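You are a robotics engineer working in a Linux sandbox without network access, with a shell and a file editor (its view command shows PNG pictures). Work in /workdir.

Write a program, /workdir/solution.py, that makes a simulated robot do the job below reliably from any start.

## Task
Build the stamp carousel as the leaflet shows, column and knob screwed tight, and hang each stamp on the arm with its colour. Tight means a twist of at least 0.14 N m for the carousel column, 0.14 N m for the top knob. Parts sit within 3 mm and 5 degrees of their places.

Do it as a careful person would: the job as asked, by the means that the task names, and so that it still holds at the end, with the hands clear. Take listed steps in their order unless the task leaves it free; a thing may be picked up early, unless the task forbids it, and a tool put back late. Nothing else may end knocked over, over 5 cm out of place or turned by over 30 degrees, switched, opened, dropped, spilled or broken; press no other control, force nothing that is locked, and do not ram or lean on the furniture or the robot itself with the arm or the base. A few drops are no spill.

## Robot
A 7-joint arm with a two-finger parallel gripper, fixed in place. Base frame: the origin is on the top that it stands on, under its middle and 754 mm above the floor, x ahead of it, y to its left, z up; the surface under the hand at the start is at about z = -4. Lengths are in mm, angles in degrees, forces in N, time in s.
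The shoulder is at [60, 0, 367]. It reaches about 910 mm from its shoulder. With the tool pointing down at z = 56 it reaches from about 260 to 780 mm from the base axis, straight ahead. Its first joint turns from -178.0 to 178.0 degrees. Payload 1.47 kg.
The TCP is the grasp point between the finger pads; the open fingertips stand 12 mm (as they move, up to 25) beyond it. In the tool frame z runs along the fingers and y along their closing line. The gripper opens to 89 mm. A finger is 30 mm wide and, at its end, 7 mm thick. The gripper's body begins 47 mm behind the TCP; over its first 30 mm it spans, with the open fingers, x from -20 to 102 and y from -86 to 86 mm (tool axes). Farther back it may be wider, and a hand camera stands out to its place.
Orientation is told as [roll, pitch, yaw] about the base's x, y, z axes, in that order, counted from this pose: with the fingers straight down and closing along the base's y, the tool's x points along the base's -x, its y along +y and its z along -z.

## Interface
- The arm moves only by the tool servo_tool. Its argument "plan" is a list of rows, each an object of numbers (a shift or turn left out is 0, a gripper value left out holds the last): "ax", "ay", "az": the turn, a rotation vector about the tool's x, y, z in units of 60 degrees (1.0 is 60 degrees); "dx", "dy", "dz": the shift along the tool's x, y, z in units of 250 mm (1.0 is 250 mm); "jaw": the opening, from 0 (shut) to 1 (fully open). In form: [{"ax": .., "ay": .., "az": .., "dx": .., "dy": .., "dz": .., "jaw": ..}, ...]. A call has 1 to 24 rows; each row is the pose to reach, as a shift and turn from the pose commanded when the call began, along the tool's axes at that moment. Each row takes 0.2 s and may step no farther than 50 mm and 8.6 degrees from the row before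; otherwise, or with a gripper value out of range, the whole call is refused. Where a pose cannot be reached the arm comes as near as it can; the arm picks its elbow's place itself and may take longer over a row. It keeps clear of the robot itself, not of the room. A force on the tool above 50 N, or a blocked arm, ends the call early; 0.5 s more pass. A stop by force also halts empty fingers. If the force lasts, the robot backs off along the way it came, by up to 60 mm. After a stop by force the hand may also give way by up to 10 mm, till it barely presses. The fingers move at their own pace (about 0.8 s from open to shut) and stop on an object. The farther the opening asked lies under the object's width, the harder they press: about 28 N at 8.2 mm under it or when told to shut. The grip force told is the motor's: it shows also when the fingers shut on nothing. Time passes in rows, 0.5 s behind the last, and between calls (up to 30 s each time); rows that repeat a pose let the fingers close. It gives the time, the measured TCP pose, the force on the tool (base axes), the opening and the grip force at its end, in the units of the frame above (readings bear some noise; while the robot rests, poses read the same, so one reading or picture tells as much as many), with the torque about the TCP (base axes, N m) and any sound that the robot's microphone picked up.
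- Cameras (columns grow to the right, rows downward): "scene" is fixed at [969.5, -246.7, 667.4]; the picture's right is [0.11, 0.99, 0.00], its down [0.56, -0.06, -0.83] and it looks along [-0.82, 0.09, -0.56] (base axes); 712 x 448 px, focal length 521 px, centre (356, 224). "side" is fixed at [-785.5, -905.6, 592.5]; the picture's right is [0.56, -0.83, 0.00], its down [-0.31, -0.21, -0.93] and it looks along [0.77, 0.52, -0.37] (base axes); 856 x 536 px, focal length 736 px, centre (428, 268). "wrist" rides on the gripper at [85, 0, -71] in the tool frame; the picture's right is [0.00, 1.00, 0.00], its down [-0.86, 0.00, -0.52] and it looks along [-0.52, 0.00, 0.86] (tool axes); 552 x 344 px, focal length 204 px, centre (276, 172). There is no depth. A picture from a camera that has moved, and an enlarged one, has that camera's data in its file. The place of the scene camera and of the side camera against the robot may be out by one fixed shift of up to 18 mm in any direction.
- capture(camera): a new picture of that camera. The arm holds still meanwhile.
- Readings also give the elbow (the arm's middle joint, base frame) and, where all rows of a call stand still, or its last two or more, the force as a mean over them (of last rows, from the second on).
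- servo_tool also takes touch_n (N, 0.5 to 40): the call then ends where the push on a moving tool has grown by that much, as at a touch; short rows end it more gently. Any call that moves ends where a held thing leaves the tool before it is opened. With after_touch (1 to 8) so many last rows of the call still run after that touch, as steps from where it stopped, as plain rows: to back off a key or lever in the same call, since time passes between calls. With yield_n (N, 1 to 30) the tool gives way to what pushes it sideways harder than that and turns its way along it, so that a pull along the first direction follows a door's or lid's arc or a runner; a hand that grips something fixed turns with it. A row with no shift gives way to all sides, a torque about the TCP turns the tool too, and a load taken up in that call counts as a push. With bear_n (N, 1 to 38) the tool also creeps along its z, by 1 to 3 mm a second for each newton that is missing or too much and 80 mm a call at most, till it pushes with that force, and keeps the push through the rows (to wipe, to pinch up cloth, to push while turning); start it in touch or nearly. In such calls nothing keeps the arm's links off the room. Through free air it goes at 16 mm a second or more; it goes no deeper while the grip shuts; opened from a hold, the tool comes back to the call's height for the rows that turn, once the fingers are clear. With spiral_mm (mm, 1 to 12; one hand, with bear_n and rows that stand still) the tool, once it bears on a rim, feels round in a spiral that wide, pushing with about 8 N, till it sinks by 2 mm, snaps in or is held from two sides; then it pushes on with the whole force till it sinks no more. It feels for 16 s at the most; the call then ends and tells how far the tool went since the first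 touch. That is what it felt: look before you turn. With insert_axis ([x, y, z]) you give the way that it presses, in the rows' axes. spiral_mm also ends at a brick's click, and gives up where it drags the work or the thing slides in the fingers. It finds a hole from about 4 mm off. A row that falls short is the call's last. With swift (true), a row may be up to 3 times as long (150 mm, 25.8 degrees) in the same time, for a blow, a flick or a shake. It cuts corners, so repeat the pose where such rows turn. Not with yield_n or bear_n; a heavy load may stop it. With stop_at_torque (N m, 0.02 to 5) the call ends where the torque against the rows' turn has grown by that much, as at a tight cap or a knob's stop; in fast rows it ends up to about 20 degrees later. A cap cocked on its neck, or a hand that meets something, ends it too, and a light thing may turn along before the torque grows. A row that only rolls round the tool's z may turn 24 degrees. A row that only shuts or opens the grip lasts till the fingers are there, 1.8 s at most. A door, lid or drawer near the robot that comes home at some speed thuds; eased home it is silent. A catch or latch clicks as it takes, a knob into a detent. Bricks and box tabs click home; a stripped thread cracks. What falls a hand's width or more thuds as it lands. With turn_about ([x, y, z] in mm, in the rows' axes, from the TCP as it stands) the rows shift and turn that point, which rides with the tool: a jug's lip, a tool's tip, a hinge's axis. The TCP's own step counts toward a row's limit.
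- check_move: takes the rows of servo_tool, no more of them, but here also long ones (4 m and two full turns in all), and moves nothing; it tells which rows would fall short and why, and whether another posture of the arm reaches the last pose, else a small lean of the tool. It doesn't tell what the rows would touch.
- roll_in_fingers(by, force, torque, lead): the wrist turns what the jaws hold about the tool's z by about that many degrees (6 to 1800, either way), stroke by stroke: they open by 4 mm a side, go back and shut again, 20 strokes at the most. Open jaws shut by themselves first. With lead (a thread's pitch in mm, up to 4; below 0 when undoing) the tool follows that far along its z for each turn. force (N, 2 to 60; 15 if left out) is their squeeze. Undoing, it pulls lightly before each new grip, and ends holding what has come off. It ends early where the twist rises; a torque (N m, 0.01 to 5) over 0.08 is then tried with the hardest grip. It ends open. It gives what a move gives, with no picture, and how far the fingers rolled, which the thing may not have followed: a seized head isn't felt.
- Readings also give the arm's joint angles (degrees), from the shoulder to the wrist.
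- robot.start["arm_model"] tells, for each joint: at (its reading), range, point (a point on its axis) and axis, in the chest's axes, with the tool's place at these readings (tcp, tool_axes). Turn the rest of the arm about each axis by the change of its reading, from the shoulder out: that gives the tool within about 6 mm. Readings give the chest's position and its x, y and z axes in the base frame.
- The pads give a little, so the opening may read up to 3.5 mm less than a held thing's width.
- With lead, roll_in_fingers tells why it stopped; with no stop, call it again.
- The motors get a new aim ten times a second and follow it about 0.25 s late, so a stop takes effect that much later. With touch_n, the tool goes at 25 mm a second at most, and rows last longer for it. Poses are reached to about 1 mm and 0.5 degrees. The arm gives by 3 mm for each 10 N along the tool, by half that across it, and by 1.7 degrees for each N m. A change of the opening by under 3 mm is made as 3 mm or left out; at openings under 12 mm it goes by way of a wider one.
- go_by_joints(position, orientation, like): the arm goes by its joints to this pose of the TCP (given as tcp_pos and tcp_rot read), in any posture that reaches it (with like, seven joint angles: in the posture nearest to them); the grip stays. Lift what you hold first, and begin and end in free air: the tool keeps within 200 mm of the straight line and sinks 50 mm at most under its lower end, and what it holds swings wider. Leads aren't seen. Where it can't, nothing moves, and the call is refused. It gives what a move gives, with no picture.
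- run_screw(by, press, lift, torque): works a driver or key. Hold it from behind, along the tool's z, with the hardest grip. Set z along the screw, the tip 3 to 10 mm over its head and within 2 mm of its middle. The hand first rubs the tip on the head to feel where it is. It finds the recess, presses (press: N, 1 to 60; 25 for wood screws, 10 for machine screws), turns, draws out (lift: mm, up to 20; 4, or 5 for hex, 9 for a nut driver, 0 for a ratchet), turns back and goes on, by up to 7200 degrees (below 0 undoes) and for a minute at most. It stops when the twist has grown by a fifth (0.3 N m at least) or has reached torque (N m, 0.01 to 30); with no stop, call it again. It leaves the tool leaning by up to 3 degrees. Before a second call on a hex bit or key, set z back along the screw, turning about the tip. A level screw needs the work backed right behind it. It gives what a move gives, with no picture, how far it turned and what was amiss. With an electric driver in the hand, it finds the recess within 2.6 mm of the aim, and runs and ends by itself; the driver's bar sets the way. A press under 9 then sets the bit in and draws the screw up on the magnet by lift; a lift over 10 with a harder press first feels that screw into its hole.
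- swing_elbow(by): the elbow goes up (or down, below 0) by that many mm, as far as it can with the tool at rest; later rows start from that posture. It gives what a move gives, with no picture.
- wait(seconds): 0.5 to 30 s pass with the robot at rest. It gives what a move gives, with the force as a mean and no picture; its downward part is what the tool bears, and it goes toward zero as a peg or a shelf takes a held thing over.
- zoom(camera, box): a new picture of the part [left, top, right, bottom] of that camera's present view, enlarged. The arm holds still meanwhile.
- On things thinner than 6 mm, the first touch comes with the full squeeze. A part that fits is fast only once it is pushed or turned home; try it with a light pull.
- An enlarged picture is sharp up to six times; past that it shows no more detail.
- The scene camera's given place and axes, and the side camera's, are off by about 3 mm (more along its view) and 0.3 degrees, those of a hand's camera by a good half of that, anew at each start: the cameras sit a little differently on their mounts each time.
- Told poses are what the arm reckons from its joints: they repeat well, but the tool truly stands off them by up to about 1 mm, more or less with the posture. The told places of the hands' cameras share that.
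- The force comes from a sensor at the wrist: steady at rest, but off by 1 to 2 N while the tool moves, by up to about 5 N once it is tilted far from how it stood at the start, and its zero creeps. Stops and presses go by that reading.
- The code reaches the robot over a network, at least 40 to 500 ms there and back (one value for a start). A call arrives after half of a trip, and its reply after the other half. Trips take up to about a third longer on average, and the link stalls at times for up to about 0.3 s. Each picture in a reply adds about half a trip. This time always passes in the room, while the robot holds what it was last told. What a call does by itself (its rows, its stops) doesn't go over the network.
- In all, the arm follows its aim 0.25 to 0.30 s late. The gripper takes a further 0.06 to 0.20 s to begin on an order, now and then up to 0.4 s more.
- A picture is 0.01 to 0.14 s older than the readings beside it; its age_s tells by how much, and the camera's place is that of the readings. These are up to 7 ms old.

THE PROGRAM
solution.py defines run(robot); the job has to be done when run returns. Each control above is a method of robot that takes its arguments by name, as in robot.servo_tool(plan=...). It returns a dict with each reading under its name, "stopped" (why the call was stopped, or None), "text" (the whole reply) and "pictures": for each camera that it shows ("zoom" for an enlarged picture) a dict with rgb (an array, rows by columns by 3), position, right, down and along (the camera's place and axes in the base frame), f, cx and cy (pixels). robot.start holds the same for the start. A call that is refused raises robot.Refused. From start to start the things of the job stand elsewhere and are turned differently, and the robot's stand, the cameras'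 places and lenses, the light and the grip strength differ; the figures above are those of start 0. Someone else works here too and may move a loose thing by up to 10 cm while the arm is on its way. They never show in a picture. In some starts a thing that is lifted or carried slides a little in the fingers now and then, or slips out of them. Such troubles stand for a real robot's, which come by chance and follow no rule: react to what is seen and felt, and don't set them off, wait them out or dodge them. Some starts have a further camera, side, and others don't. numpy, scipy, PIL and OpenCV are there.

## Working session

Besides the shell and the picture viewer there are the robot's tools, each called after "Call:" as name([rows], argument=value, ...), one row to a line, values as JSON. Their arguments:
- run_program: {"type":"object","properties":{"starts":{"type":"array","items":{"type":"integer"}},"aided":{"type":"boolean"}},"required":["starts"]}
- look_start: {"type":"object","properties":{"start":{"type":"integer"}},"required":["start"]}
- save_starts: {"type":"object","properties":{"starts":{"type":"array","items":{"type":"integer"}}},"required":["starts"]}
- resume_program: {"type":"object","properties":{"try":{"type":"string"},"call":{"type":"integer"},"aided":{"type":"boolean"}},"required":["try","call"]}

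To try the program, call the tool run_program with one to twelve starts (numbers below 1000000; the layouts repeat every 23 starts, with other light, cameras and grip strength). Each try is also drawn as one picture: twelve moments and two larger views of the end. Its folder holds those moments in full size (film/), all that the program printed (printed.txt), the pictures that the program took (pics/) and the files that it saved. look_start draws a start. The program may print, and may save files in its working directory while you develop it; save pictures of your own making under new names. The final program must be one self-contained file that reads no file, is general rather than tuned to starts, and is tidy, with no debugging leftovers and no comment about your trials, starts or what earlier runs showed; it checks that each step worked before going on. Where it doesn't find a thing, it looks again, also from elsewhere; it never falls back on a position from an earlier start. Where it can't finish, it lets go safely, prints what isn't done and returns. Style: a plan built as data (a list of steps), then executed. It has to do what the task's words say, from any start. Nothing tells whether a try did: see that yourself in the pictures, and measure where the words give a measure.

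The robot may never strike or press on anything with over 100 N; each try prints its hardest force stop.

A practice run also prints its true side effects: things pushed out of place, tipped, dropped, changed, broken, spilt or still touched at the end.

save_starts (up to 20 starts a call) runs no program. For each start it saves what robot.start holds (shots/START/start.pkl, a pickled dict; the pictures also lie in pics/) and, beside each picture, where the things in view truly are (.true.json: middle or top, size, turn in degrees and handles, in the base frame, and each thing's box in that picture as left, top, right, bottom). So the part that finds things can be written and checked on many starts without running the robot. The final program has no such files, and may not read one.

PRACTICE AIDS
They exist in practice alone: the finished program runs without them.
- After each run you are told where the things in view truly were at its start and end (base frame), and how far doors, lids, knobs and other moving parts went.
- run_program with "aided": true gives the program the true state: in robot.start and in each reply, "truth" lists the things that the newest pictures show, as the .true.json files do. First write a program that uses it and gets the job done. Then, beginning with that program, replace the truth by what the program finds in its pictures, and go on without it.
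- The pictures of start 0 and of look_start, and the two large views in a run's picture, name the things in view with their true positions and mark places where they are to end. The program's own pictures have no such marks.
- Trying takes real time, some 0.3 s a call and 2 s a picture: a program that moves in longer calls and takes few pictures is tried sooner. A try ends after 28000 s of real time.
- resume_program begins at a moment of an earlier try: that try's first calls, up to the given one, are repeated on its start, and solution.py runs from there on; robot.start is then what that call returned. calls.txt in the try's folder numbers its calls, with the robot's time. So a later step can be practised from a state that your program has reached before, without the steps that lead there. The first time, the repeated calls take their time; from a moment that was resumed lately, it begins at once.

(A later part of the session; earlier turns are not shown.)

Call:
run_program(starts=[9,25,27,28,35,36,37,38,39,40,41,42], aided=true)

```text
start 9: the program ran to its end; ended at 1524 s after 759 calls; force stops 0; side effects: none; picture: runs/024_start9/film.png
truly, at the start (base frame, mm): carousel foot middle [436.0, -194.0, 13.0], turned -53.0 degrees; spacer tube middle [226.0, 128.0, 47.0], turned -63.0 degrees; round stamp middle [658.0, -445.0, 33.0], turned 127.0 degrees; round stamp middle [470.0, -561.0, 33.0], turned 38.0 degrees; round stamp middle [736.0, -478.0, 33.0], turned -127.0 degrees; round stamp middle [635.0, -178.0, 33.0], turned 115.0 degrees; large wheel middle [272.0, -57.0, 10.0], turned -23.0 degrees; round stamp middle [584.0, -423.0, 33.0], turned -96.0 degrees; round stamp middle [345.0, -330.0, 33.0], turned 177.0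 degrees; round stamp middle [482.0, -374.0, 33.0], turned 90.0 degrees; round stamp middle [728.0, -409.0, 33.0], turned 37.0 degrees; small wheel middle [672.0, -298.0, 10.0], turned 42.0 degrees; carousel column middle [172.0, 101.0, 111.0], turned -63.0 degrees; top knob middle [308.0, 201.0, 10.0], turned -128.0 degrees; leaflet middle [499.0, 169.0, 132.0], turned -52.0 degrees; peg board middle [226.0, 128.0, 15.0], turned -63.0 degrees
truly, at the end (base frame, mm): carousel foot middle [436.0, -193.0, 13.0], turned -54.0 degrees; spacer tube middle [436.0, -193.0, 152.0], turned -156.0 degrees; round stamp middle [499.0, -177.0, 85.0], turned 66.0 degrees; round stamp middle [420.0, -130.0, 85.0], turned 48.0 degrees; round stamp middle [374.0, -209.0, 85.0], turned -19.0 degrees; round stamp middle [453.0, -255.0, 85.0], turned -164.0 degrees; large wheel middle [436.0, -193.0, 105.0], turned 15.0 degrees; round stamp middle [475.0, -183.0, 179.0], turned 8.0 degrees; round stamp middle [425.0, -154.0, 179.0], turned 161.0 degrees; round stamp middle [397.0, -204.0, 179.0], turned 138.0 degrees; round stamp middle [446.0, -231.0, 179.0], turned 155.0 degrees; small wheel middle [436.0, -193.0, 199.0], turned 15.0 degrees; carousel column middle [436.0, -193.0, 120.0], turned 92.0 degrees; top knob middle [436.0, -193.0, 222.0], turned 172.0 degrees
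truly, parts that move: neighbouring cable flap turns from 0 (shut) to 105 (open) degrees: 94.1 at the start, 94.1 to 94.1 on the way, 94.1 at the end
hang the blue stamp - the blue stamp is not where it was
screw on the knob - the thread of the knob has not caught
hang the orange stamp - the orange stamp slipped out of the fingers
hang the orange stamp - the orange stamp cannot go to its place as it was held
inspect the carousel - the wheels were out of line
inspect the carousel - the wheels were out of line

start 25: the program ran to its end; ended at 1058 s after 620 calls; force stops 0; side effects: none; picture: runs/024_start25/film.png
truly, at the start (base frame, mm): carousel foot middle [269.0, -98.0, 12.0], turned -85.0 degrees; spacer tube middle [168.0, 275.0, 46.0], turned -83.0 degrees; round stamp middle [210.0, -593.0, 31.0], turned 99.0 degrees; round stamp middle [169.0, -210.0, 31.0], turned -121.0 degrees; round stamp middle [82.0, -272.0, 31.0], turned -162.0 degrees; round stamp middle [267.0, -599.0, 31.0], turned -163.0 degrees; large wheel middle [216.0, 121.0, 9.0], turned -73.0 degrees; round stamp middle [237.0, -340.0, 31.0], turned -100.0 degrees; round stamp middle [386.0, -164.0, 31.0], turned -99.0 degrees; round stamp middle [309.0, -417.0, 31.0], turned 173.0 degrees; round stamp middle [319.0, -477.0, 31.0], turned 119.0 degrees; small wheel middle [351.0, -279.0, 9.0], turned -179.0 degrees; carousel column middle [108.0, 267.0, 110.0], turned -83.0 degrees; top knob middle [57.0, 285.0, 8.0], turned -37.0 degrees; leaflet middle [479.0, 163.0, 130.0], turned -85.0 degrees; peg board middle [168.0, 275.0, 13.0], turned -83.0 degrees
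truly, at the end (base frame, mm): carousel foot middle [269.0, -100.0, 12.0], turned -88.0 degrees; spacer tube middle [268.0, -100.0, 151.0], turned 78.0 degrees; round stamp middle [219.0, -139.0, 84.0], turned -11.0 degrees; round stamp middle [309.0, -150.0, 84.0], turned -149.0 degrees; round stamp middle [319.0, -60.0, 84.0], turned -167.0 degrees; round stamp middle [229.0, -49.0, 84.0], turned 113.0 degrees; large wheel middle [269.0, -100.0, 104.0], turned -141.0 degrees; round stamp middle [238.0, -125.0, 178.0], turned -15.0 degrees; round stamp middle [294.0, -130.0, 178.0], turned 15.0 degrees; round stamp middle [300.0, -74.0, 178.0], turned -87.0 degrees; round stamp middle [243.0, -68.0, 178.0], turned -83.0 degrees; small wheel middle [269.0, -100.0, 198.0], turned -141.0 degrees; carousel column middle [269.0, -100.0, 118.0], turned 73.0 degrees; top knob middle [269.0, -100.0, 221.0], turned 2.0 degrees; leaflet middle [479.0, 163.0, 130.0], turned -85.0 degrees
truly, parts that move: neighbouring cable flap turns from 0 (shut) to 105 (open) degrees: 90.8 at the start, 90.8 to 90.8 on the way, 90.8 at the end
screw on the knob - the arm would fall short on its route
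screw on the knob - the arm would fall short on its route
screw on the knob - the arm would fall short on its route

start 27: the program ran to its end; ended at 1561 s after 649 calls; force stops 0; side effects: none; picture: runs/024_start27/film.png
truly, at the start (base frame, mm): carousel foot middle [277.0, -259.0, 13.0], turned -89.0 degrees; spacer tube middle [297.0, 96.0, 47.0], turned -91.0 degrees; round stamp middle [380.0, -769.0, 32.0], turned 22.0 degrees; round stamp middle [141.0, -288.0, 32.0], turned -75.0 degrees; round stamp middle [80.0, -574.0, 32.0], turned 22.0 degrees; round stamp middle [338.0, -621.0, 32.0], turned 152.0 degrees; large wheel middle [258.0, -61.0, 10.0], turned -70.0 degrees; round stamp middle [67.0, -398.0, 32.0], turned -166.0 degrees; round stamp middle [117.0, -344.0, 32.0], turned -159.0 degrees; round stamp middle [270.0, -723.0, 32.0], turned -21.0 degrees; round stamp middle [211.0, -479.0, 32.0], turned 88.0 degrees; small wheel middle [355.0, -460.0, 10.0], turned -45.0 degrees; carousel column middle [237.0, 97.0, 111.0], turned -91.0 degrees; top knob middle [278.0, 153.0, 9.0], turned -160.0 degrees; leaflet middle [524.0, -20.0, 131.0], turned -90.0 degrees; peg board middle [297.0, 96.0, 14.0], turned -91.0 degrees
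truly, at the end (base frame, mm): carousel foot middle [278.0, -259.0, 13.0], turned -89.0 degrees; spacer tube middle [278.0, -259.0, 152.0], turned 152.0 degrees; round stamp middle [263.0, -321.0, 85.0], turned -156.0 degrees; round stamp middle [340.0, -273.0, 85.0], turned -148.0 degrees; round stamp middle [293.0, -196.0, 85.0], turned -81.0 degrees; round stamp middle [215.0, -243.0, 85.0], turned -115.0 degrees; large wheel middle [278.0, -258.0, 105.0], turned -104.0 degrees; round stamp middle [267.0, -298.0, 179.0], turned -168.0 degrees; round stamp middle [316.0, -269.0, 179.0], turned -114.0 degrees; round stamp middle [289.0, -219.0, 179.0], turned -66.0 degrees; round stamp middle [239.0, -248.0, 179.0], turned 133.0 degrees; small wheel middle [278.0, -259.0, 199.0], turned -106.0 degrees; carousel column middle [278.0, -259.0, 119.0], turned 65.0 degrees; top knob middle [278.0, -259.0, 222.0], turned 156.0 degrees
truly, parts that move: neighbouring cable flap turns from 0 (shut) to 105 (open) degrees: 100 at the start, 100 to 100 on the way, 100 at the end
screw on the column - the column is not where it was

start 28: the program ran to its end; ended at 485 s after 276 calls; force stops 0; side effects: none; picture: runs/024_start28/film.png
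truly, at the start (base frame, mm): carousel foot middle [440.0, -70.0, 8.0], turned -149.0 degrees; spacer tube middle [725.0, 211.0, 42.0], turned -134.0 degrees; round stamp middle [219.0, -112.0, 28.0], turned -82.0 degrees; round stamp middle [-1.0, -198.0, 28.0], turned 108.0 degrees; round stamp middle [93.0, -194.0, 28.0], turned -155.0 degrees; round stamp middle [150.0, -159.0, 28.0], turned 65.0 degrees; large wheel middle [597.0, 52.0, 5.0], turned -134.0 degrees; round stamp middle [446.0, -213.0, 28.0], turned -165.0 degrees; round stamp middle [341.0, -183.0, 28.0], turned -1.0 degrees; round stamp middle [206.0, -225.0, 28.0], turned 81.0 degrees; round stamp middle [304.0, 7.0, 28.0], turned 61.0 degrees; small wheel middle [117.0, -302.0, 5.0], turned -143.0 degrees; carousel column middle [681.0, 253.0, 106.0], turned -134.0 degrees; top knob middle [813.0, 108.0, 5.0], turned 100.0 degrees; leaflet middle [782.0, -132.0, 127.0], turned -151.0 degrees; peg board middle [725.0, 211.0, 10.0], turned -134.0 degrees
truly, at the end (base frame, mm): carousel foot middle [443.0, -71.0, 8.0], turned -152.0 degrees; spacer tube middle [724.0, 211.0, 42.0], turned -134.0 degrees; round stamp middle [219.0, -112.0, 28.0], turned -82.0 degrees; round stamp middle [-1.0, -198.0, 28.0], turned 108.0 degrees; round stamp middle [494.0, -35.0, 79.0], turned -87.0 degrees; round stamp middle [406.0, -19.0, 79.0], turned -169.0 degrees; large wheel middle [443.0, -71.0, 101.0], turned -146.0 degrees; round stamp middle [446.0, -213.0, 28.0], turned -165.0 degrees; round stamp middle [341.0, -183.0, 28.0], turned -1.0 degrees; round stamp middle [206.0, -225.0, 28.0], turned 81.0 degrees; round stamp middle [304.0, 7.0, 28.0], turned 61.0 degrees; small wheel middle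 [117.0, -302.0, 5.0], turned -143.0 degrees; carousel column middle [443.0, -71.0, 115.0], turned 110.0 degrees; top knob middle [813.0, 108.0, 5.0], turned 100.0 degrees; leaflet middle [782.0, -132.0, 127.0], turned -151.0 degrees
truly, parts that move: neighbouring cable flap turns from 0 (shut) to 105 (open) degrees: 100 at the start, 100 to 100 on the way, 100 at the end
slide on the large wheel - the large wheel is not where it was
hang the green stamp - there is no free way within the arm's reach
hang the green stamp - there is no free way within the arm's reach
hang the green stamp - there is no free way within the arm's reach
hang the green stamp - there is no free way within the arm's reach
hang the green stamp - there is no free way within the arm's reach
hang the green stamp - there is no free way within the arm's reach
hang the green stamp - there is no free way within the arm's reach
hang the green stamp - there is no free way within the arm's reach
hang the green stamp - there is no free way within the arm's reach
Stopped: there is no free way within the arm's reach.
Not done: hang the green stamp; hang the blue stamp; hang the red stamp; slide on the spacer; slide on the small wheel; screw on the knob; tighten the knob; hang the white stamp; hang the teal stamp; hang the purple stamp; hang the orange stamp; inspect the carousel

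start 35: the program ran to its end; ended at 1122 s after 578 calls; force stops 0; side effects: none; picture: runs/024_start35/film.png
truly, at the start (base frame, mm): carousel foot middle [224.0, -160.0, 9.0], turned -101.0 degrees; spacer tube middle [247.0, 198.0, 43.0], turned -101.0 degrees; round stamp middle [-36.0, -391.0, 29.0], turned -76.0 degrees; round stamp middle [276.0, -479.0, 29.0], turned 45.0 degrees; round stamp middle [119.0, -525.0, 29.0], turned 166.0 degrees; round stamp middle [27.0, -383.0, 29.0], turned 157.0 degrees; large wheel middle [240.0, 36.0, 6.0], turned -77.0 degrees; round stamp middle [253.0, -553.0, 29.0], turned 28.0 degrees; round stamp middle [-142.0, -411.0, 29.0], turned 157.0 degrees; round stamp middle [140.0, -477.0, 29.0], turned -149.0 degrees; round stamp middle [15.0, -223.0, 29.0], turned 95.0 degrees; small wheel middle [231.0, -340.0, 6.0], turned -103.0 degrees; carousel column middle [188.0, 209.0, 108.0], turned -101.0 degrees; top knob middle [258.0, 253.0, 6.0], turned -3.0 degrees; neighbouring cable flap middle [466.0, -452.0, 34.0], turned to 103.2 degrees (shut 0.0, open 105.0)
truly, at the end (base frame, mm): carousel foot middle [224.0, -161.0, 9.0], turned -100.0 degrees; spacer tube middle [224.0, -162.0, 148.0], turned 93.0 degrees; round stamp middle [242.0, -222.0, 81.0], turned -32.0 degrees; round stamp middle [286.0, -143.0, 81.0], turned 95.0 degrees; round stamp middle [206.0, -99.0, 81.0], turned 167.0 degrees; round stamp middle [162.0, -179.0, 81.0], turned 159.0 degrees; large wheel middle [224.0, -161.0, 101.0], turned -74.0 degrees; round stamp middle [235.0, -200.0, 175.0], turned 134.0 degrees; round stamp middle [262.0, -150.0, 175.0], turned 175.0 degrees; round stamp middle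 [213.0, -123.0, 175.0], turned -137.0 degrees; round stamp middle [185.0, -173.0, 175.0], turned -157.0 degrees; small wheel middle [224.0, -162.0, 195.0], turned -74.0 degrees; carousel column middle [224.0, -161.0, 116.0], turned 23.0 degrees; top knob middle [224.0, -161.0, 218.0], turned 141.0 degrees
truly, parts that move: neighbouring cable flap turns from 0 (shut) to 105 (open) degrees: 103.2 at the start, 103.2 to 103.2 on the way, 103.2 at the end

start 36: the program ran to its end; ended at 1173 s after 609 calls; force stops 0; side effects: none; picture: runs/024_start36/film.png
truly, at the start (base frame, mm): carousel foot middle [264.0, -231.0, 12.0], turned -99.0 degrees; spacer tube middle [266.0, 118.0, 46.0], turned -99.0 degrees; round stamp middle [221.0, -352.0, 31.0], turned -147.0 degrees; round stamp middle [216.0, -637.0, 31.0], turned 73.0 degrees; round stamp middle [-36.0, -427.0, 31.0], turned 153.0 degrees; round stamp middle [211.0, -476.0, 31.0], turned -23.0 degrees; large wheel middle [267.0, -40.0, 9.0], turned -74.0 degrees; round stamp middle [146.0, -416.0, 31.0], turned -143.0 degrees; round stamp middle [338.0, -572.0, 31.0], turned 128.0 degrees; round stamp middle [109.0, -509.0, 31.0], turned -57.0 degrees; round stamp middle [52.0, -392.0, 31.0], turned 48.0 degrees; small wheel middle [342.0, -393.0, 9.0], turned -100.0 degrees; carousel column middle [207.0, 127.0, 110.0], turned -99.0 degrees; top knob middle [362.0, 178.0, 8.0], turned 26.0 degrees; leaflet middle [506.0, -36.0, 131.0], turned -98.0 degrees; peg board middle [266.0, 118.0, 13.0], turned -99.0 degrees
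truly, at the end (base frame, mm): carousel foot middle [266.0, -233.0, 12.0], turned -102.0 degrees; spacer tube middle [266.0, -233.0, 151.0], turned -173.0 degrees; round stamp middle [261.0, -296.0, 84.0], turned -135.0 degrees; round stamp middle [330.0, -237.0, 84.0], turned -144.0 degrees; round stamp middle [271.0, -168.0, 84.0], turned 56.0 degrees; round stamp middle [202.0, -228.0, 84.0], turned 16.0 degrees; large wheel middle [266.0, -232.0, 104.0], turned -94.0 degrees; round stamp middle [263.0, -272.0, 178.0], turned -146.0 degrees; round stamp middle [306.0, -235.0, 178.0], turned -56.0 degrees; round stamp middle [268.0, -192.0, 178.0], turned -61.0 degrees; round stamp middle [225.0, -230.0, 178.0], turned 120.0 degrees; small wheel middle [266.0, -233.0, 198.0], turned -94.0 degrees; carousel column middle [266.0, -233.0, 118.0], turned -18.0 degrees; top knob middle [266.0, -233.0, 221.0], turned 134.0 degrees
truly, parts that move: neighbouring cable flap turns from 0 (shut) to 105 (open) degrees: 96.3 at the start, 96.3 to 96.3 on the way, 96.3 at the end
screw on the column - the thread of the column has not caught

start 37: the program ran to its end; ended at 1099 s after 602 calls; force stops 0; side effects: none; picture: runs/024_start37/film.png
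truly, at the start (base frame, mm): carousel foot middle [274.0, -86.0, 13.0], turned -98.0 degrees; spacer tube middle [277.0, 287.0, 47.0], turned -102.0 degrees; round stamp middle [177.0, -438.0, 32.0], turned 77.0 degrees; round stamp middle [57.0, -276.0, 32.0], turned 63.0 degrees; round stamp middle [182.0, -222.0, 32.0], turned 159.0 degrees; round stamp middle [294.0, -361.0, 32.0], turned 134.0 degrees; large wheel middle [260.0, 120.0, 10.0], turned -72.0 degrees; round stamp middle [223.0, -479.0, 32.0], turned 63.0 degrees; round stamp middle [241.0, -435.0, 32.0], turned 158.0 degrees; round stamp middle [190.0, -340.0, 32.0], turned -134.0 degrees; round stamp middle [303.0, -483.0, 32.0], turned 89.0 degrees; small wheel middle [300.0, -256.0, 10.0], turned 90.0 degrees; carousel column middle [219.0, 299.0, 111.0], turned -102.0 degrees; top knob middle [348.0, 314.0, 16.0], turned -53.0 degrees; leaflet middle [528.0, 129.0, 131.0], turned -100.0 degrees
truly, at the end (base frame, mm): carousel foot middle [273.0, -86.0, 13.0], turned -99.0 degrees; spacer tube middle [273.0, -86.0, 152.0], turned -172.0 degrees; round stamp middle [231.0, -37.0, 85.0], turned 148.0 degrees; round stamp middle [225.0, -128.0, 85.0], turned 75.0 degrees; round stamp middle [315.0, -134.0, 85.0], turned 158.0 degrees; round stamp middle [321.0, -44.0, 85.0], turned 147.0 degrees; large wheel middle [273.0, -86.0, 105.0], turned 131.0 degrees; round stamp middle [247.0, -56.0, 179.0], turned -31.0 degrees; round stamp middle [243.0, -113.0, 179.0], turned 139.0 degrees; round stamp middle [299.0, -116.0, 179.0], turned -92.0 degrees; round stamp middle [304.0, -60.0, 179.0], turned -97.0 degrees; small wheel middle [273.0, -86.0, 199.0], turned 131.0 degrees; carousel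 column middle [273.0, -86.0, 119.0], turned 55.0 degrees; top knob middle [273.0, -86.0, 222.0], turned 150.0 degrees; leaflet middle [528.0, 129.0, 131.0], turned -100.0 degrees
truly, parts that move: neighbouring cable flap turns from 0 (shut) to 105 (open) degrees: 92 at the start, 92 to 92 on the way, 92 at the end
screw on the knob - the knob is not where it was

start 38: the program ran to its end; ended at 978 s after 586 calls; force stops 0; side effects: none; picture: runs/024_start38/film.png
truly, at the start (base frame, mm): carousel foot middle [341.0, 2.0, 12.0], turned 102.0 degrees; spacer tube middle [196.0, 341.0, 46.0], turned -73.0 degrees; round stamp middle [172.0, -360.0, 31.0], turned -85.0 degrees; round stamp middle [94.0, -268.0, 31.0], turned -42.0 degrees; round stamp middle [505.0, -379.0, 31.0], turned -99.0 degrees; round stamp middle [313.0, -251.0, 31.0], turned 23.0 degrees; large wheel middle [196.0, 204.0, 9.0], turned -78.0 degrees; round stamp middle [413.0, -381.0, 31.0], turned -100.0 degrees; round stamp middle [358.0, -214.0, 31.0], turned -64.0 degrees; round stamp middle [424.0, -257.0, 31.0], turned 155.0 degrees; round stamp middle [472.0, -322.0, 31.0], turned 152.0 degrees; small wheel middle [437.0, -157.0, 9.0], turned 15.0 degrees; carousel column middle [139.0, 323.0, 110.0], turned -73.0 degrees; top knob middle [276.0, 438.0, 8.0], turned 166.0 degrees; leaflet middle [470.0, 293.0, 130.0], turned -77.0 degrees; peg board middle [196.0, 341.0, 13.0], turned -73.0 degrees
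truly, at the end (base frame, mm): carousel foot middle [342.0, 2.0, 12.0], turned 100.0 degrees; spacer tube middle [342.0, 2.0, 151.0], turned -115.0 degrees; round stamp middle [299.0, -47.0, 84.0], turned -126.0 degrees; round stamp middle [390.0, -41.0, 84.0], turned -53.0 degrees; round stamp middle [384.0, 50.0, 84.0], turned 132.0 degrees; round stamp middle [293.0, 44.0, 84.0], turned 132.0 degrees; large wheel middle [342.0, 1.0, 104.0], turned -131.0 degrees; round stamp middle [315.0, -29.0, 178.0], turned -128.0 degrees; round stamp middle [372.0, -25.0, 178.0], turned -61.0 degrees; round stamp middle [368.0, 31.0, 178.0], turned -140.0 degrees; round stamp middle [312.0, 28.0, 178.0], turned -173.0 degrees; small wheel middle [342.0, 1.0, 198.0], turned -132.0 degrees; carousel column middle [342.0, 2.0, 118.0], turned 128.0 degrees; top knob middle [342.0, 2.0, 221.0], turned -38.0 degrees
truly, parts that move: neighbouring cable flap turns from 0 (shut) to 105 (open) degrees: 93.2 at the start, 93.2 to 93.2 on the way, 93.2 at the end

start 39: the program ran to its end; ended at 1101 s after 620 calls; force stops 0; side effects: none; picture: runs/024_start39/film.png
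truly, at the start (base frame, mm): carousel foot middle [234.0, -108.0, 6.0], turned -74.0 degrees; spacer tube middle [264.0, 269.0, 40.0], turned -88.0 degrees; round stamp middle [42.0, -236.0, 25.0], turned 29.0 degrees; round stamp middle [390.0, -456.0, 25.0], turned -122.0 degrees; round stamp middle [9.0, -374.0, 25.0], turned -114.0 degrees; round stamp middle [281.0, -506.0, 25.0], turned 157.0 degrees; large wheel middle [252.0, 113.0, 3.0], turned -65.0 degrees; round stamp middle [142.0, -307.0, 25.0], turned 74.0 degrees; round stamp middle [399.0, -80.0, 25.0], turned 5.0 degrees; round stamp middle [287.0, -370.0, 25.0], turned 0.0 degrees; round stamp middle [227.0, -296.0, 25.0], turned -103.0 degrees; small wheel middle [341.0, -270.0, 3.0], turned -3.0 degrees; carousel column middle [204.0, 267.0, 104.0], turned -88.0 degrees; top knob middle [237.0, 324.0, 2.0], turned 83.0 degrees; neighbouring cable flap middle [581.0, -309.0, 31.0], turned to 96.6 degrees (shut 0.0, open 105.0)
truly, at the end (base frame, mm): carousel foot middle [233.0, -111.0, 6.0], turned -75.0 degrees; spacer tube middle [233.0, -111.0, 145.0], turned -139.0 degrees; round stamp middle [177.0, -141.0, 78.0], turned 31.0 degrees; round stamp middle [264.0, -167.0, 78.0], turned 41.0 degrees; round stamp middle [290.0, -80.0, 78.0], turned -145.0 degrees; round stamp middle [203.0, -54.0, 78.0], turned 157.0 degrees; large wheel middle [233.0, -111.0, 98.0], turned -152.0 degrees; round stamp middle [198.0, -131.0, 172.0], turned 162.0 degrees; round stamp middle [254.0, -146.0, 172.0], turned 109.0 degrees; round stamp middle [268.0, -91.0, 172.0], turned 74.0 degrees; round stamp middle [213.0, -75.0, 172.0], turned -95.0 degrees; small wheel middle [234.0, -111.0, 192.0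], turned -151.0 degrees; carousel column middle [233.0, -111.0, 112.0], turned 70.0 degrees; top knob middle [233.0, -111.0, 215.0], turned 148.0 degrees
truly, parts that move: neighbouring cable flap turns from 0 (shut) to 105 (open) degrees: 96.6 at the start, 96.6 to 96.6 on the way, 96.6 at the end
tighten the knob - the knob takes a twist of only 0.04 N m

start 40: the program ran to its end; ended at 1826 s after 1015 calls; force stops 0; side effects: none; picture: runs/024_start40/film.png
truly, at the start (base frame, mm): carousel foot middle [225.0, -223.0, 5.0], turned -39.0 degrees; spacer tube middle [402.0, 120.0, 39.0], turned -131.0 degrees; round stamp middle [-7.0, -426.0, 25.0], turned 41.0 degrees; round stamp middle [26.0, -257.0, 25.0], turned -146.0 degrees; round stamp middle [-121.0, -293.0, 25.0], turned -171.0 degrees; round stamp middle [-69.0, -209.0, 25.0], turned -58.0 degrees; large wheel middle [294.0, -1.0, 2.0], turned -84.0 degrees; round stamp middle [-85.0, -424.0, 25.0], turned -76.0 degrees; round stamp middle [-43.0, -354.0, 25.0], turned -129.0 degrees; round stamp middle [131.0, -337.0, 25.0], turned -18.0 degrees; round stamp middle [-7.0, -561.0, 25.0], turned -33.0 degrees; small wheel middle [93.0, -474.0, 2.0], turned 157.0 degrees; carousel column middle [357.0, 159.0, 103.0], turned -131.0 degrees; top knob middle [477.0, 84.0, 14.0], turned -40.0 degrees; neighbouring cable flap middle [279.0, -572.0, 30.0], turned to 100.0 degrees (shut 0.0, open 105.0)
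truly, at the end (base frame, mm): carousel foot middle [225.0, -224.0, 5.0], turned -39.0 degrees; spacer tube middle [225.0, -224.0, 144.0], turned -91.0 degrees; round stamp middle [161.0, -216.0, 77.0], turned 109.0 degrees; round stamp middle [216.0, -287.0, 77.0], turned -165.0 degrees; round stamp middle [288.0, -233.0, 77.0], turned 31.0 degrees; round stamp middle [233.0, -160.0, 77.0], turned 111.0 degrees; large wheel middle [225.0, -224.0, 97.0], turned 172.0 degrees; round stamp middle [-85.0, -424.0, 25.0], turned -76.0 degrees; round stamp middle [-43.0, -354.0, 25.0], turned -129.0 degrees; round stamp middle [131.0, -337.0, 25.0], turned -18.0 degrees; round stamp middle [312.0, -445.0, -77.0], turned -168.0 degrees; small wheel middle [225.0, -224.0, 191.0], turned 172.0 degrees; carousel column middle [225.0, -224.0, 111.0], turned 126.0 degrees; top knob middle [225.0, -224.0, 214.0], turned 102.0 degrees
truly, parts that move: neighbouring cable flap turns from 0 (shut) to 105 (open) degrees: 100 at the start, 100 to 100 on the way, 100 at the end
hang the white stamp - the white stamp slipped out of the fingers
hang the white stamp - the white stamp cannot go to its place as it was held
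hang the white stamp - the white stamp slipped out of the fingers
hang the white stamp - not found: white stamp
hang the white stamp - not found: white stamp
hang the white stamp - not found: white stamp
hang the white stamp - not found: white stamp
hang the white stamp - not found: white stamp
hang the white stamp - not found: white stamp
Stopped: not found: white stamp.
Not done: hang the white stamp; hang the teal stamp; hang the purple stamp; hang the orange stamp; inspect the carousel

start 41: the program ran to its end; ended at 1105 s after 610 calls; force stops 0; side effects: none; picture: runs/024_start41/film.png
truly, at the start (base frame, mm): carousel foot middle [261.0, -84.0, 14.0], turned -86.0 degrees; spacer tube middle [202.0, 292.0, 48.0], turned -86.0 degrees; round stamp middle [78.0, -401.0, 33.0], turned 97.0 degrees; round stamp middle [195.0, -234.0, 33.0], turned -86.0 degrees; round stamp middle [134.0, -297.0, 33.0], turned -23.0 degrees; round stamp middle [417.0, -353.0, 33.0], turned -177.0 degrees; large wheel middle [229.0, 135.0, 11.0], turned -55.0 degrees; round stamp middle [278.0, -263.0, 33.0], turned -90.0 degrees; round stamp middle [219.0, -302.0, 33.0], turned 28.0 degrees; round stamp middle [320.0, -477.0, 33.0], turned -66.0 degrees; round stamp middle [137.0, -459.0, 33.0], turned 107.0 degrees; small wheel middle [403.0, -242.0, 11.0], turned -20.0 degrees; carousel column middle [142.0, 287.0, 112.0], turned -86.0 degrees; top knob middle [218.0, 341.0, 10.0], turned -151.0 degrees; leaflet middle [455.0, 206.0, 132.0], turned -80.0 degrees; neighbouring cable flap middle [603.0, -273.0, 39.0], turned to 97.7 degrees (shut 0.0, open 105.0)
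truly, at the end (base frame, mm): carousel foot middle [260.0, -84.0, 14.0], turned -89.0 degrees; spacer tube middle [261.0, -84.0, 153.0], turned -94.0 degrees; round stamp middle [309.0, -41.0, 86.0], turned -42.0 degrees; round stamp middle [218.0, -36.0, 86.0], turned 45.0 degrees; round stamp middle [212.0, -127.0, 86.0], turned -10.0 degrees; round stamp middle [303.0, -132.0, 86.0], turned -15.0 degrees; large wheel middle [261.0, -84.0, 106.0], turned 41.0 degrees; round stamp middle [291.0, -59.0, 180.0], turned -20.0 degrees; round stamp middle [235.0, -53.0, 180.0], turned 53.0 degrees; round stamp middle [230.0, -110.0, 180.0], turned -73.0 degrees; round stamp middle [286.0, -115.0, 180.0], turned 27.0 degrees; small wheel middle [260.0, -84.0, 200.0], turned 40.0 degrees; carousel column middle [260.0, -84.0, 120.0], turned 55.0 degrees; top knob middle [260.0, -84.0, 223.0], turned -52.0 degrees
truly, parts that move: neighbouring cable flap turns from 0 (shut) to 105 (open) degrees: 97.7 at the start, 97.7 to 97.7 on the way, 97.7 at the end
screw on the column - the thread of the column has not caught

start 42: the program ran to its end; ended at 1179 s after 643 calls; force stops 0; side effects: none; picture: runs/024_start42/film.png
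truly, at the start (base frame, mm): carousel foot middle [301.0, -177.0, 8.0], turned -87.0 degrees; spacer tube middle [279.0, 149.0, 42.0], turned -90.0 degrees; round stamp middle [36.0, -422.0, 27.0], turned -173.0 degrees; round stamp middle [393.0, -294.0, 27.0], turned 80.0 degrees; round stamp middle [118.0, -361.0, 27.0], turned 169.0 degrees; round stamp middle [222.0, -658.0, 27.0], turned -179.0 degrees; large wheel middle [302.0, 16.0, 5.0], turned 178.0 degrees; round stamp middle [245.0, -474.0, 27.0], turned -143.0 degrees; round stamp middle [134.0, -234.0, 27.0], turned 47.0 degrees; round stamp middle [387.0, -527.0, 27.0], turned 61.0 degrees; round stamp middle [287.0, -531.0, 27.0], turned 162.0 degrees; small wheel middle [387.0, -401.0, 6.0], turned 158.0 degrees; carousel column middle [219.0, 149.0, 106.0], turned -90.0 degrees; top knob middle [244.0, 232.0, 4.0], turned 155.0 degrees; neighbouring cable flap middle [558.0, -428.0, 33.0], turned to 96.3 degrees (shut 0.0, open 105.0)
truly, at the end (base frame, mm): carousel foot middle [300.0, -178.0, 8.0], turned -88.0 degrees; spacer tube middle [300.0, -178.0, 147.0], turned 78.0 degrees; round stamp middle [237.0, -186.0, 80.0], turned 146.0 degrees; round stamp middle [309.0, -241.0, 80.0], turned 87.0 degrees; round stamp middle [364.0, -170.0, 80.0], turned 97.0 degrees; round stamp middle [293.0, -114.0, 80.0], turned 113.0 degrees; large wheel middle [301.0, -178.0, 100.0], turned -173.0 degrees; round stamp middle [260.0, -181.0, 174.0], turned -79.0 degrees; round stamp middle [303.0, -219.0, 174.0], turned 66.0 degrees; round stamp middle [341.0, -175.0, 174.0], turned -114.0 degrees; round stamp middle [297.0, -137.0, 174.0], turned 167.0 degrees; small wheel middle [300.0, -178.0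, 194.0], turned -176.0 degrees; carousel column middle [300.0, -178.0, 114.0], turned 41.0 degrees; top knob middle [300.0, -178.0, 217.0], turned -107.0 degrees
truly, parts that move: neighbouring cable flap turns from 0 (shut) to 105 (open) degrees: 96.3 at the start, 96.3 to 96.3 on the way, 96.3 at the end
hang the yellow stamp - the yellow stamp slipped out of the fingers
hang the yellow stamp - the yellow stamp cannot go to its place as it was held
hang the yellow stamp - the yellow stamp cannot go to its place as it was held
```

```bash
cd /workdir; for r in 9 40 42; do echo == $r; grep -B7 "TROUBLE.*slipped" runs/024_start$r/log.txt | grep -v "fit #" | sed 's/  */ /g; s/, /,/g; s/^ *[0-9]* //; s/F \[.*gap/gap/; s/STOP.*/STOP/' | cut -c1-100; done; ./sm 024 "TWIST|PULL" 60 | tr '\n' ' ' | sed 's/== runs.024_/\n/g; s/ [0-9]* STEP[a-z ]*//g; s/ [0-9]* \(PULL\|TWIST\)/ \1/g; s/\(\.[0-9][0-9]\)[0-9]*/\1/g'
```

```text
== 9
#632 servo t 1343.1 [587.9,-422.1,137.0] gap 36.8 [-37,54,-2,67,2,59,5] 
#634 servo t 1346.8 [584.5,-420.6,75.7] gap 36.8 [-37,59,-2,69,3,52,5] {'touch_n': 6} 
#636 servo t 1348.6 [584.4,-420.5,76.0] gap 23.1 [-37,59,-2,69,3,52,5] 
#637 servo t 1350.6 [583.9,-421.0,134.8] gap 22.9 [-37,53,-3,70,3,57,5] 
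#638 servo t 1353.6 [555.4,-397.7,350.6] gap 0.0 [-36,34,-4,65,2,80,5] STOP
TROUBLE the orange stamp slipped out of the fingers
== 40
#480 servo t 886.8 [-7.8,-560.8,67.9] gap 36.5 [-95,41,-2,105,1,34,-98] {'touch_n': 6} 
#482 servo t 888.8 [-7.8,-560.6,68.0] gap 22.3 [-95,41,-2,105,1,34,-98] 
#483 servo t 890.8 [-7.8,-559.9,126.6] gap 22.3 [-95,33,-2,106,1,40,-98] 
#484 servo t 893.8 [-4.6,-526.4,384.6] gap 22.3 [-93,10,-4,95,1,75,-98] 
#485 go_by t 895.9 [162.5,-467.6,402.6] gap 0.0 [-68,-1,-9,106,-3,74,-47] STOP
TROUBLE the white stamp slipped out of the fingers
--
#572 servo t 1045.6 [-8.4,-561.2,67.6] gap 36.8 [-96,41,-1,105,1,34,-103] {'touch_n': 6} 
#574 servo t 1047.6 [-8.0,-561.6,67.1] gap 23.2 [-96,41,-1,105,1,34,-103] 
#575 servo t 1049.6 [-8.7,-560.3,126.8] gap 23.2 [-96,34,-1,106,1,41,-103] 
#576 servo t 1052.7 [-4.1,-525.0,384.4] gap 23.2 [-94,10,-3,95,1,75,-103] 
#577 go_by t 1055.1 [226.4,-416.3,434.4] gap 0.0 [-96,-7,26,106,4,80,-37] STOP
TROUBLE the white stamp slipped out of the fingers
== 42
#179 servo t 319.5 [218.5,-655.6,131.0] gap 36.4 [-76,54,-1,68,1,58,-92] 
#181 servo t 323.7 [221.3,-658.5,69.5] gap 36.4 [-75,61,-1,66,2,53,-92] {'touch_n': 6} 
#183 servo t 325.6 [221.3,-658.6,69.5] gap 22.7 [-75,61,-1,66,2,53,-92] 
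#184 servo t 327.7 [221.3,-658.3,128.8] gap 22.7 [-75,55,-1,67,1,58,-92] 
#185 servo t 331.4 [194.0,-554.7,370.1] gap 0.0 [-74,19,-2,86,1,76,-92] STOP
TROUBLE the yellow stamp slipped out of the fingers

start25 PULL 5.52 height 2.67  TWIST [0. 0.21] PULL 11.14 height 6.35 TWIST [0. 0.22] 
start27 PULL 9.29 height 2.56 TWIST [0. 0.19 0.22] PULL 5.47 height 6.14 TWIST [0. 0.07 0.2 0.19] 
start28 416 PULL 5.59 height 2.56  TWIST [0. 0.2 0.21] 
start35 PULL 9.89 height 1.94  TWIST [0. 0.2 0.25] PULL 7.03 height 5.76 TWIST [0. 0.15 0.17 0.21] 
start36 PULL -0.06 height 6.27  PULL 6.56 height 2.86  TWIST [0. 0.23]  PULL 5.66 height 6.26 TWIST [0. 0.24] 
start37 PULL 6.11 height 3.64  TWIST [0. 0.2 0.21] PULL 6.1 height 6.81 TWIST [0. 0.22] 
start38 PULL 10.85 height 3.10  TWIST [0. 0.17 0.23]  PULL 5.6 height 6.96 TWIST [0. 0.19 0.23] 
start39 PULL 10.78 height 2.58  TWIST [0. 0.22]  PULL 5.8 height 6.53 TWIST [0. 0.03 0.04 0.04] TWIST [0. 0.19 0.21] 
start40 PULL 10.09 height 3.50  TWIST [0. 0.2 0.22]  PULL 7.84 height 6.54 TWIST [0. 0.2 0.24] 
start41 PULL 0.29 height 5.91  PULL 7.06 height 3.15  TWIST [0. 0.22] PULL 7.08 height 5.94 TWIST [0. 0.21] 
start42 PULL 5.36 height 4.22  TWIST [0. 0.21]  PULL 6.79 height 6.80 TWIST [0. 0.22] 
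start9 PULL 9.68 height 2.95 TWIST [0. 0.22] PULL 0.01 height 9.63 PULL 3.66 height 6.80 TWIST [0. 0.13 0.18 0.2 0.17 0.24] 
```

```bash
cd /workdir; python - <<'E'
import glob,re,numpy as np
G={}
for f in sorted(glob.glob('runs/024*/log.txt')):
    o=[]
    for l in open(f):
        m=re.search(r'HOLD (.*?) \[(.*?)\] turn \[(.*?)\] q (\S+)',l)
        if m:
            d=np.array(m[2].split(),float); t=np.array(m[3].split(),float)
            if np.linalg.norm(d)>4 or np.linalg.norm(t)>4 or float(m[4])<.65: o.append('%s %s %s %s'%(m[1],d.round(0),t.round(0),m[4]))
        m=re.search(r'GAUGE (.*?) 2 (\S+) \[(.*?)\] (\S+)',l)
        if m: G.setdefault(m[1],[]).append((float(m[2]),np.linalg.norm(np.array(m[3].split(),float)),abs(float(m[4]))))
    if o: print(f[9:16],o)
for k,v in G.items(): print(k,len(v),np.quantile(v,[0,.1,.5,.9,1],axis=0).T.round(2).tolist())
E
```

```text
start27 ['teal stamp [ 2.  0. -1.] [-0. -3. -0.] 0.58']
start38 ['large wheel [2. 0. 3.] [-0. 15.  1.] 0.45']
start40 ['white stamp [-4. -0.  7.] [ 0. -1. -1.] 0.82']
start41 ['small wheel [ 1. -0. -1.] [-0. -0.  4.] 0.76']
start42 ['yellow stamp [ 2.  0. -3.] [-0. -7. -0.] 0.77', 'spacer [-0.  0.  5.] [ 0. -1. -0.] 0.81']
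start9/ ['green stamp [-6. -0.  5.] [ 0. -1.  0.] 0.98', 'knob [ 0. -0. -2.] [  0. -10.  -0.] 0.82', 'knob [-0.  0.  1.] [0. 5. 0.] 0.73']
foot 12 [[0.99, 0.99, 1.0, 1.0, 1.0], [0.74, 1.28, 2.0, 3.07, 3.24], [0.0, 0.0, 0.0, 1.55, 1.9]]
large wheel 48 [[0.6, 0.71, 0.85, 0.9, 0.91], [0.13, 0.42, 1.26, 2.55, 3.34], [0.0, 0.0, 0.1, 0.3, 2.1]]
small wheel 30 [[0.7, 0.83, 0.87, 0.9, 0.95], [0.12, 0.24, 0.65, 1.64, 1.8], [0.0, 0.0, 0.1, 0.2, 1.6]]
```

```bash
cd /workdir; ./tb 024_start28 8 3 1 130; grep -A14 "HOLD large" runs/024_start38/log.txt | sed 's/  */ /g; s/, /,/g; s/^ *[0-9]* //; s/Tz.*\]//' | cut -c1-140; grep -B1 "HOLD large" runs/024_start38/log.txt | head -1;  grep -E "route|ENTER True" runs/024_start28/log.txt | cut -c6-70 | head -24 | paste -sd' ' | tr -s ' '; cd dev; python p1.py 5
```

```text
#149 [439.2,-70.6,469.8] F [0.17,-0.3,-0.45] gap 88.8 [-5,-17,-4,111,-1,86,-84] 
#150 go_by t 250.5 [508.5,39.1,342.3] F [0.1,-0.7,-0.4] gap 88.8 [14,16,0,94,-16,96,-31] 
fit #151 foot q 1.00 [440.7 -72.2 -5.9] tilt 0.0 yaw -0.0 E [-2.3 -1.2 0.1] tt 0
#152 [508.4,38.7,342.5] F [0.14,-0.6,-0.47] gap 38.0 [14,16,0,94,-16,96,-31] 
#154 [603.2,58.2,87.4] F [0.2,-0.4,-0.6] gap 38.0 [13,54,-1,77,-16,76,-26] 
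fit #155 large wheel q 0.94 [594.9 50.1 -8. ] tilt 0.1 yaw -133.9 E [-2.1 -1.9 -2. ] tt 0 ty -134.0
#156 [602.0,57.1,25.3] F [0.2,-0.4,-0.6] gap 38.0 [13,61,-1,74,-16,71,-25] {'touch_n': 6} 
fit #157 large wheel q 0.12 [596.3 51.1 -5.6] tilt 0.1 yaw -136.3 E [23.3 -98. 0.4] tt 0 ty -132.0
TROUBLE the large wheel is not where it was
STEP slide on large wheel
#158 [508.8,38.3,342.5] F [0.2,-0.7,-0.7] gap 38.0 [13,16,0,94,-16,96,-31] 
#159 [509.7,38.7,341.9] F [0.16,-0.54,-0.72] gap 88.8 [13,16,0,94,-16,96,-31] 
HOLD large wheel [1.56 0.13 3.49] turn [-0.3 15.48 0.52] q 0.45 E [ 0.6 0.1 -0.7] tt 35 ty -136.0
fit #169 foot q 1.00 [341.7 1.7 -2.7] tilt 0.0 yaw 0.0 E [-0.3 0.7 -0.7] tt 0
GAUGE foot 2 1.00 [-1.37 -0.73] 0.0
#170 servo t 266.9 [355.6,-9.3,261.9] F [0.2,-0.1,-0.3]  
#171 servo t 269.7 [355.6,-9.5,253.1] F [0.2,-0.1,0.5]  {'touch_n': 4} STOP stopped in row 10: the force on the tool changed by as much as w
#172 servo t 275.7 [353.7,-9.4,240.4] F [-0.38,-0.01,3.64] }
FEEL stopped in row 2: it sank and bears again,or is held from two sides; the commanded pose is now the measured one [-2.1,-0.1,-12.4]
#173 servo t 276.8 [354.4,-9.9,240.5] F [1.7,-0.9,0.1]  {'touch_n': 6} STOP stopped in row 2: the force on the tool changed by as much as wa
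#174 servo t 283.2 [355.8,-11.9,232.9] F [1.34,-1.15,3.72] }
FEEL stopped in row 2: it sank and bears again,or is held from two sides; the commanded pose is now the measured one [1.6,-1.6,-5.7]
#175 servo t 284.3 [356.1,-12.0,232.7] F [1.6,-0.6,-0.3]  {'touch_n': 6} STOP stopped in row 2: the force on the tool changed by as much as 
#176 servo t 294.6 [357.4,-13.3,177.1] F [1.31,-0.46,0.87] }
FEEL None [1.3,-1.3,-54.6]
#177 servo t 297.9 [357.4,-13.4,125.6] F [3.0,-0.5,0.9]  {'touch_n': 6} 
#178 servo t 299.2 [356.6,-13.0,125.0] F [1.06,-0.15,0.05]  
 432     fit #168 large wheel q 0.45 [344.6   0.9 223.7] tilt 15.7 yaw -135.2 E [ 0.6  0.1 -0.7] tt 35 ty -136.0
 ENTER True ['yellow stamp'] ENTER True ['blue stamp'] ENTER True ['teal stamp'] ENTER True ['green stamp'] ENTER True ['small wheel'] ENTER True ['red stamp'] ENTER True ['foot'] ENTER True ['orange stamp'] ENTER True ['purple stamp'] ENTER True ['white stamp'] ENTER True ['large wheel'] ENTER True ['column'] ENTER True ['spacer'] ENTER True ['knob'] route column cost 2.2 lean -0 [22. 14. 0. 71. 0. 95. 37.] route column cost 0.5 lean -0 [-10. -17. 0. 111. -0. 86. -8 route large wheel cost 5.0 lean 30 [ 15. 16. -1. 94. -15. 9 ENTER True ['large wheel'] route large wheel cost 5.1 lean 30 [ 4. 15. 2. 96. 21. 90. 43. route yellow stamp cost 7.2 lean 20 [-99. -18. 29. 121. 9. route green stamp cost 5.9 lean 10 [-80. -17. 0. 123. -1. 8
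5 r386 az-10 yaw 45 5s col 2/0 T0 lar 5/30 yel 8/20 gre 6/35 blu 5/10 red 5/10 spa 5/10 sma 2/0 kno 6/-35 T4 whi 2/0 tea 3/0 pur 2/0 ora 4/0 37s
```

```bash
cd /workdir; ./tb 024_start28 16 6 2 130; grep HUNG runs/024_start28/log.txt | head -3; grep -h HUNG runs/024*/log.txt | python -c "
import sys,re,numpy as np
for big in (1,0):
  pass
L=[(re.search(r'HUNG (\w+)',l)[1],np.array(re.search(r'\[(.*?)\]',l)[1].split(),float)) for l in sys.stdin]
for c in 'yellow green blue red white teal purple orange'.split():
    a=np.array([v for n,v in L if n==c]); print(c,len(a),a.mean(0).round(1),a.std(0).round(1),np.sort(a[:,0])[-3:])
"
```

```text
#245 go_by t 433.4 [524.8,-9.8,387.2] F [0.0,-0.2,-0.9] gap 22.5 [-3,6,2,98,1,86,6] 
fit #246 Sstamp q 0.88 [443.8 -212.8 -9.9] tilt 0.2 yaw 0.1 E [-2.2 0.1 -4.4] tt 0
fit #247 Sstamp q 0.96 [339.6 -182.1 -8. ] tilt 0.1 yaw 0.0 E [-1.4 0.8 -2.5] tt 0
#249 [527.3,-12.0,138.6] F [0.1,-0.2,-0.9] gap 22.5 [-3,23,1,119,1,48,6] 
fit #250 Lstamp q 0.93 [524.8 -11.7 60.8] tilt 0.8 yaw 36.8 E [-0.9 0. -1.7] tt 1
HOLD green stamp [-0.34 -0.2 -0.84] turn [0.62 -0.71 -0.07] q 0.93 E [-0.9 0. -1.7] tt 1
fit #251 large wheel q 0.81 [442.3 -71. 88.1] tilt 2.2 yaw -143.2 E [-1. 0.3 -1.9] tt 2 ty -143.0
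GAUGE large wheel 2 0.81 [0.29 1.49] -0.1
#252 [526.3,-11.3,137.1] F [0.4,-0.3,-0.9] gap 22.5 [-2,22,1,120,0,46,6] 
#253 [494.7,-34.9,136.9] F [0.0,-0.4,-0.9] gap 22.5 [-5,18,0,127,0,44,3] {'touch_n': 4} 
#254 [494.4,-34.4,123.2] F [0.4,-0.3,-0.5] gap 22.5 [-5,20,0,127,0,42,3] {'touch_n': 3} 
#255 [494.8,-34.3,123.1] F [0.16,-0.36,-0.61] gap 36.3 [-4,20,0,127,0,42,4] 
#256 [494.7,-34.4,188.0] F [-0.1,-0.3,-0.9] gap 36.3 [-4,12,0,126,0,52,4] 
fit #257 large wheel q 0.87 [441.5 -71.5 88. ] tilt 1.9 yaw -145.6 E [-1.4 -0.2 -2. ] tt 2 ty -146.0
fit #258 Lstamp q 0.73 [489.6 -34.9 37.3] tilt 0.3 yaw 34.4 E [-4.2 0.2 -8.2] tt 3
HUNG green stamp [-3.64 3.07 -7.92] [-145.6 -145.6]
TROUBLE there is no free way within the arm's reach
STEP hang green stamp
fit #259 large wheel q 0.88 [441.5 -71.6 88. ] tilt 2.0 yaw -145.6 E [-1.4 -0.2 -2. ] tt 2 ty -146.0
fit #260 Lstamp q 0.76 [489.5 -34.9 37.2] tilt 0.3 yaw 34.4 E [-4.3 0.2 -8.3] tt 3
HUNG green stamp [-3.64 3.11 -8.01] [-145.6 -145.6]
TROUBLE there is no free way within the arm's reach
STEP hang green stamp
 507 HUNG yellow stamp [-1.68  1.08 -2.96] [-143.1 -143.1]
 567 HUNG green stamp [-3.64  3.07 -7.92] [-145.6 -145.6]
 577 HUNG green stamp [-3.64  3.11 -8.01] [-145.6 -145.6]
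yellow 12 [ 0.3  0.2 -3.1] [0.7 0.6 1.1] [0.86 0.97 1.16]
green 20 [-1.7  1.7 -4.4] [1.7 1.3 3.3] [0.07 0.09 0.33]
blue 11 [ 0.4  0.5 -0.6] [0.7 0.4 0.8] [1.13 1.17 1.26]
red 11 [ 0.   0.  -0.9] [0.8 0.6 1. ] [0.74 1.08 1.15]
white 11 [ 0.  -0.  -1.2] [0.3 0.1 0.4] [0.11 0.13 0.85]
teal 10 [-0.1  0.3 -1.4] [0.3 0.2 0.5] [0.15 0.22 0.33]
purple 10 [-0.4  0.2 -0.6] [0.7 0.2 1.2] [0.15 0.2  0.58]
orange 11 [-0.3 -0.  -0.5] [0.3 0.2 0.5] [-0.02  0.03  0.28]
```

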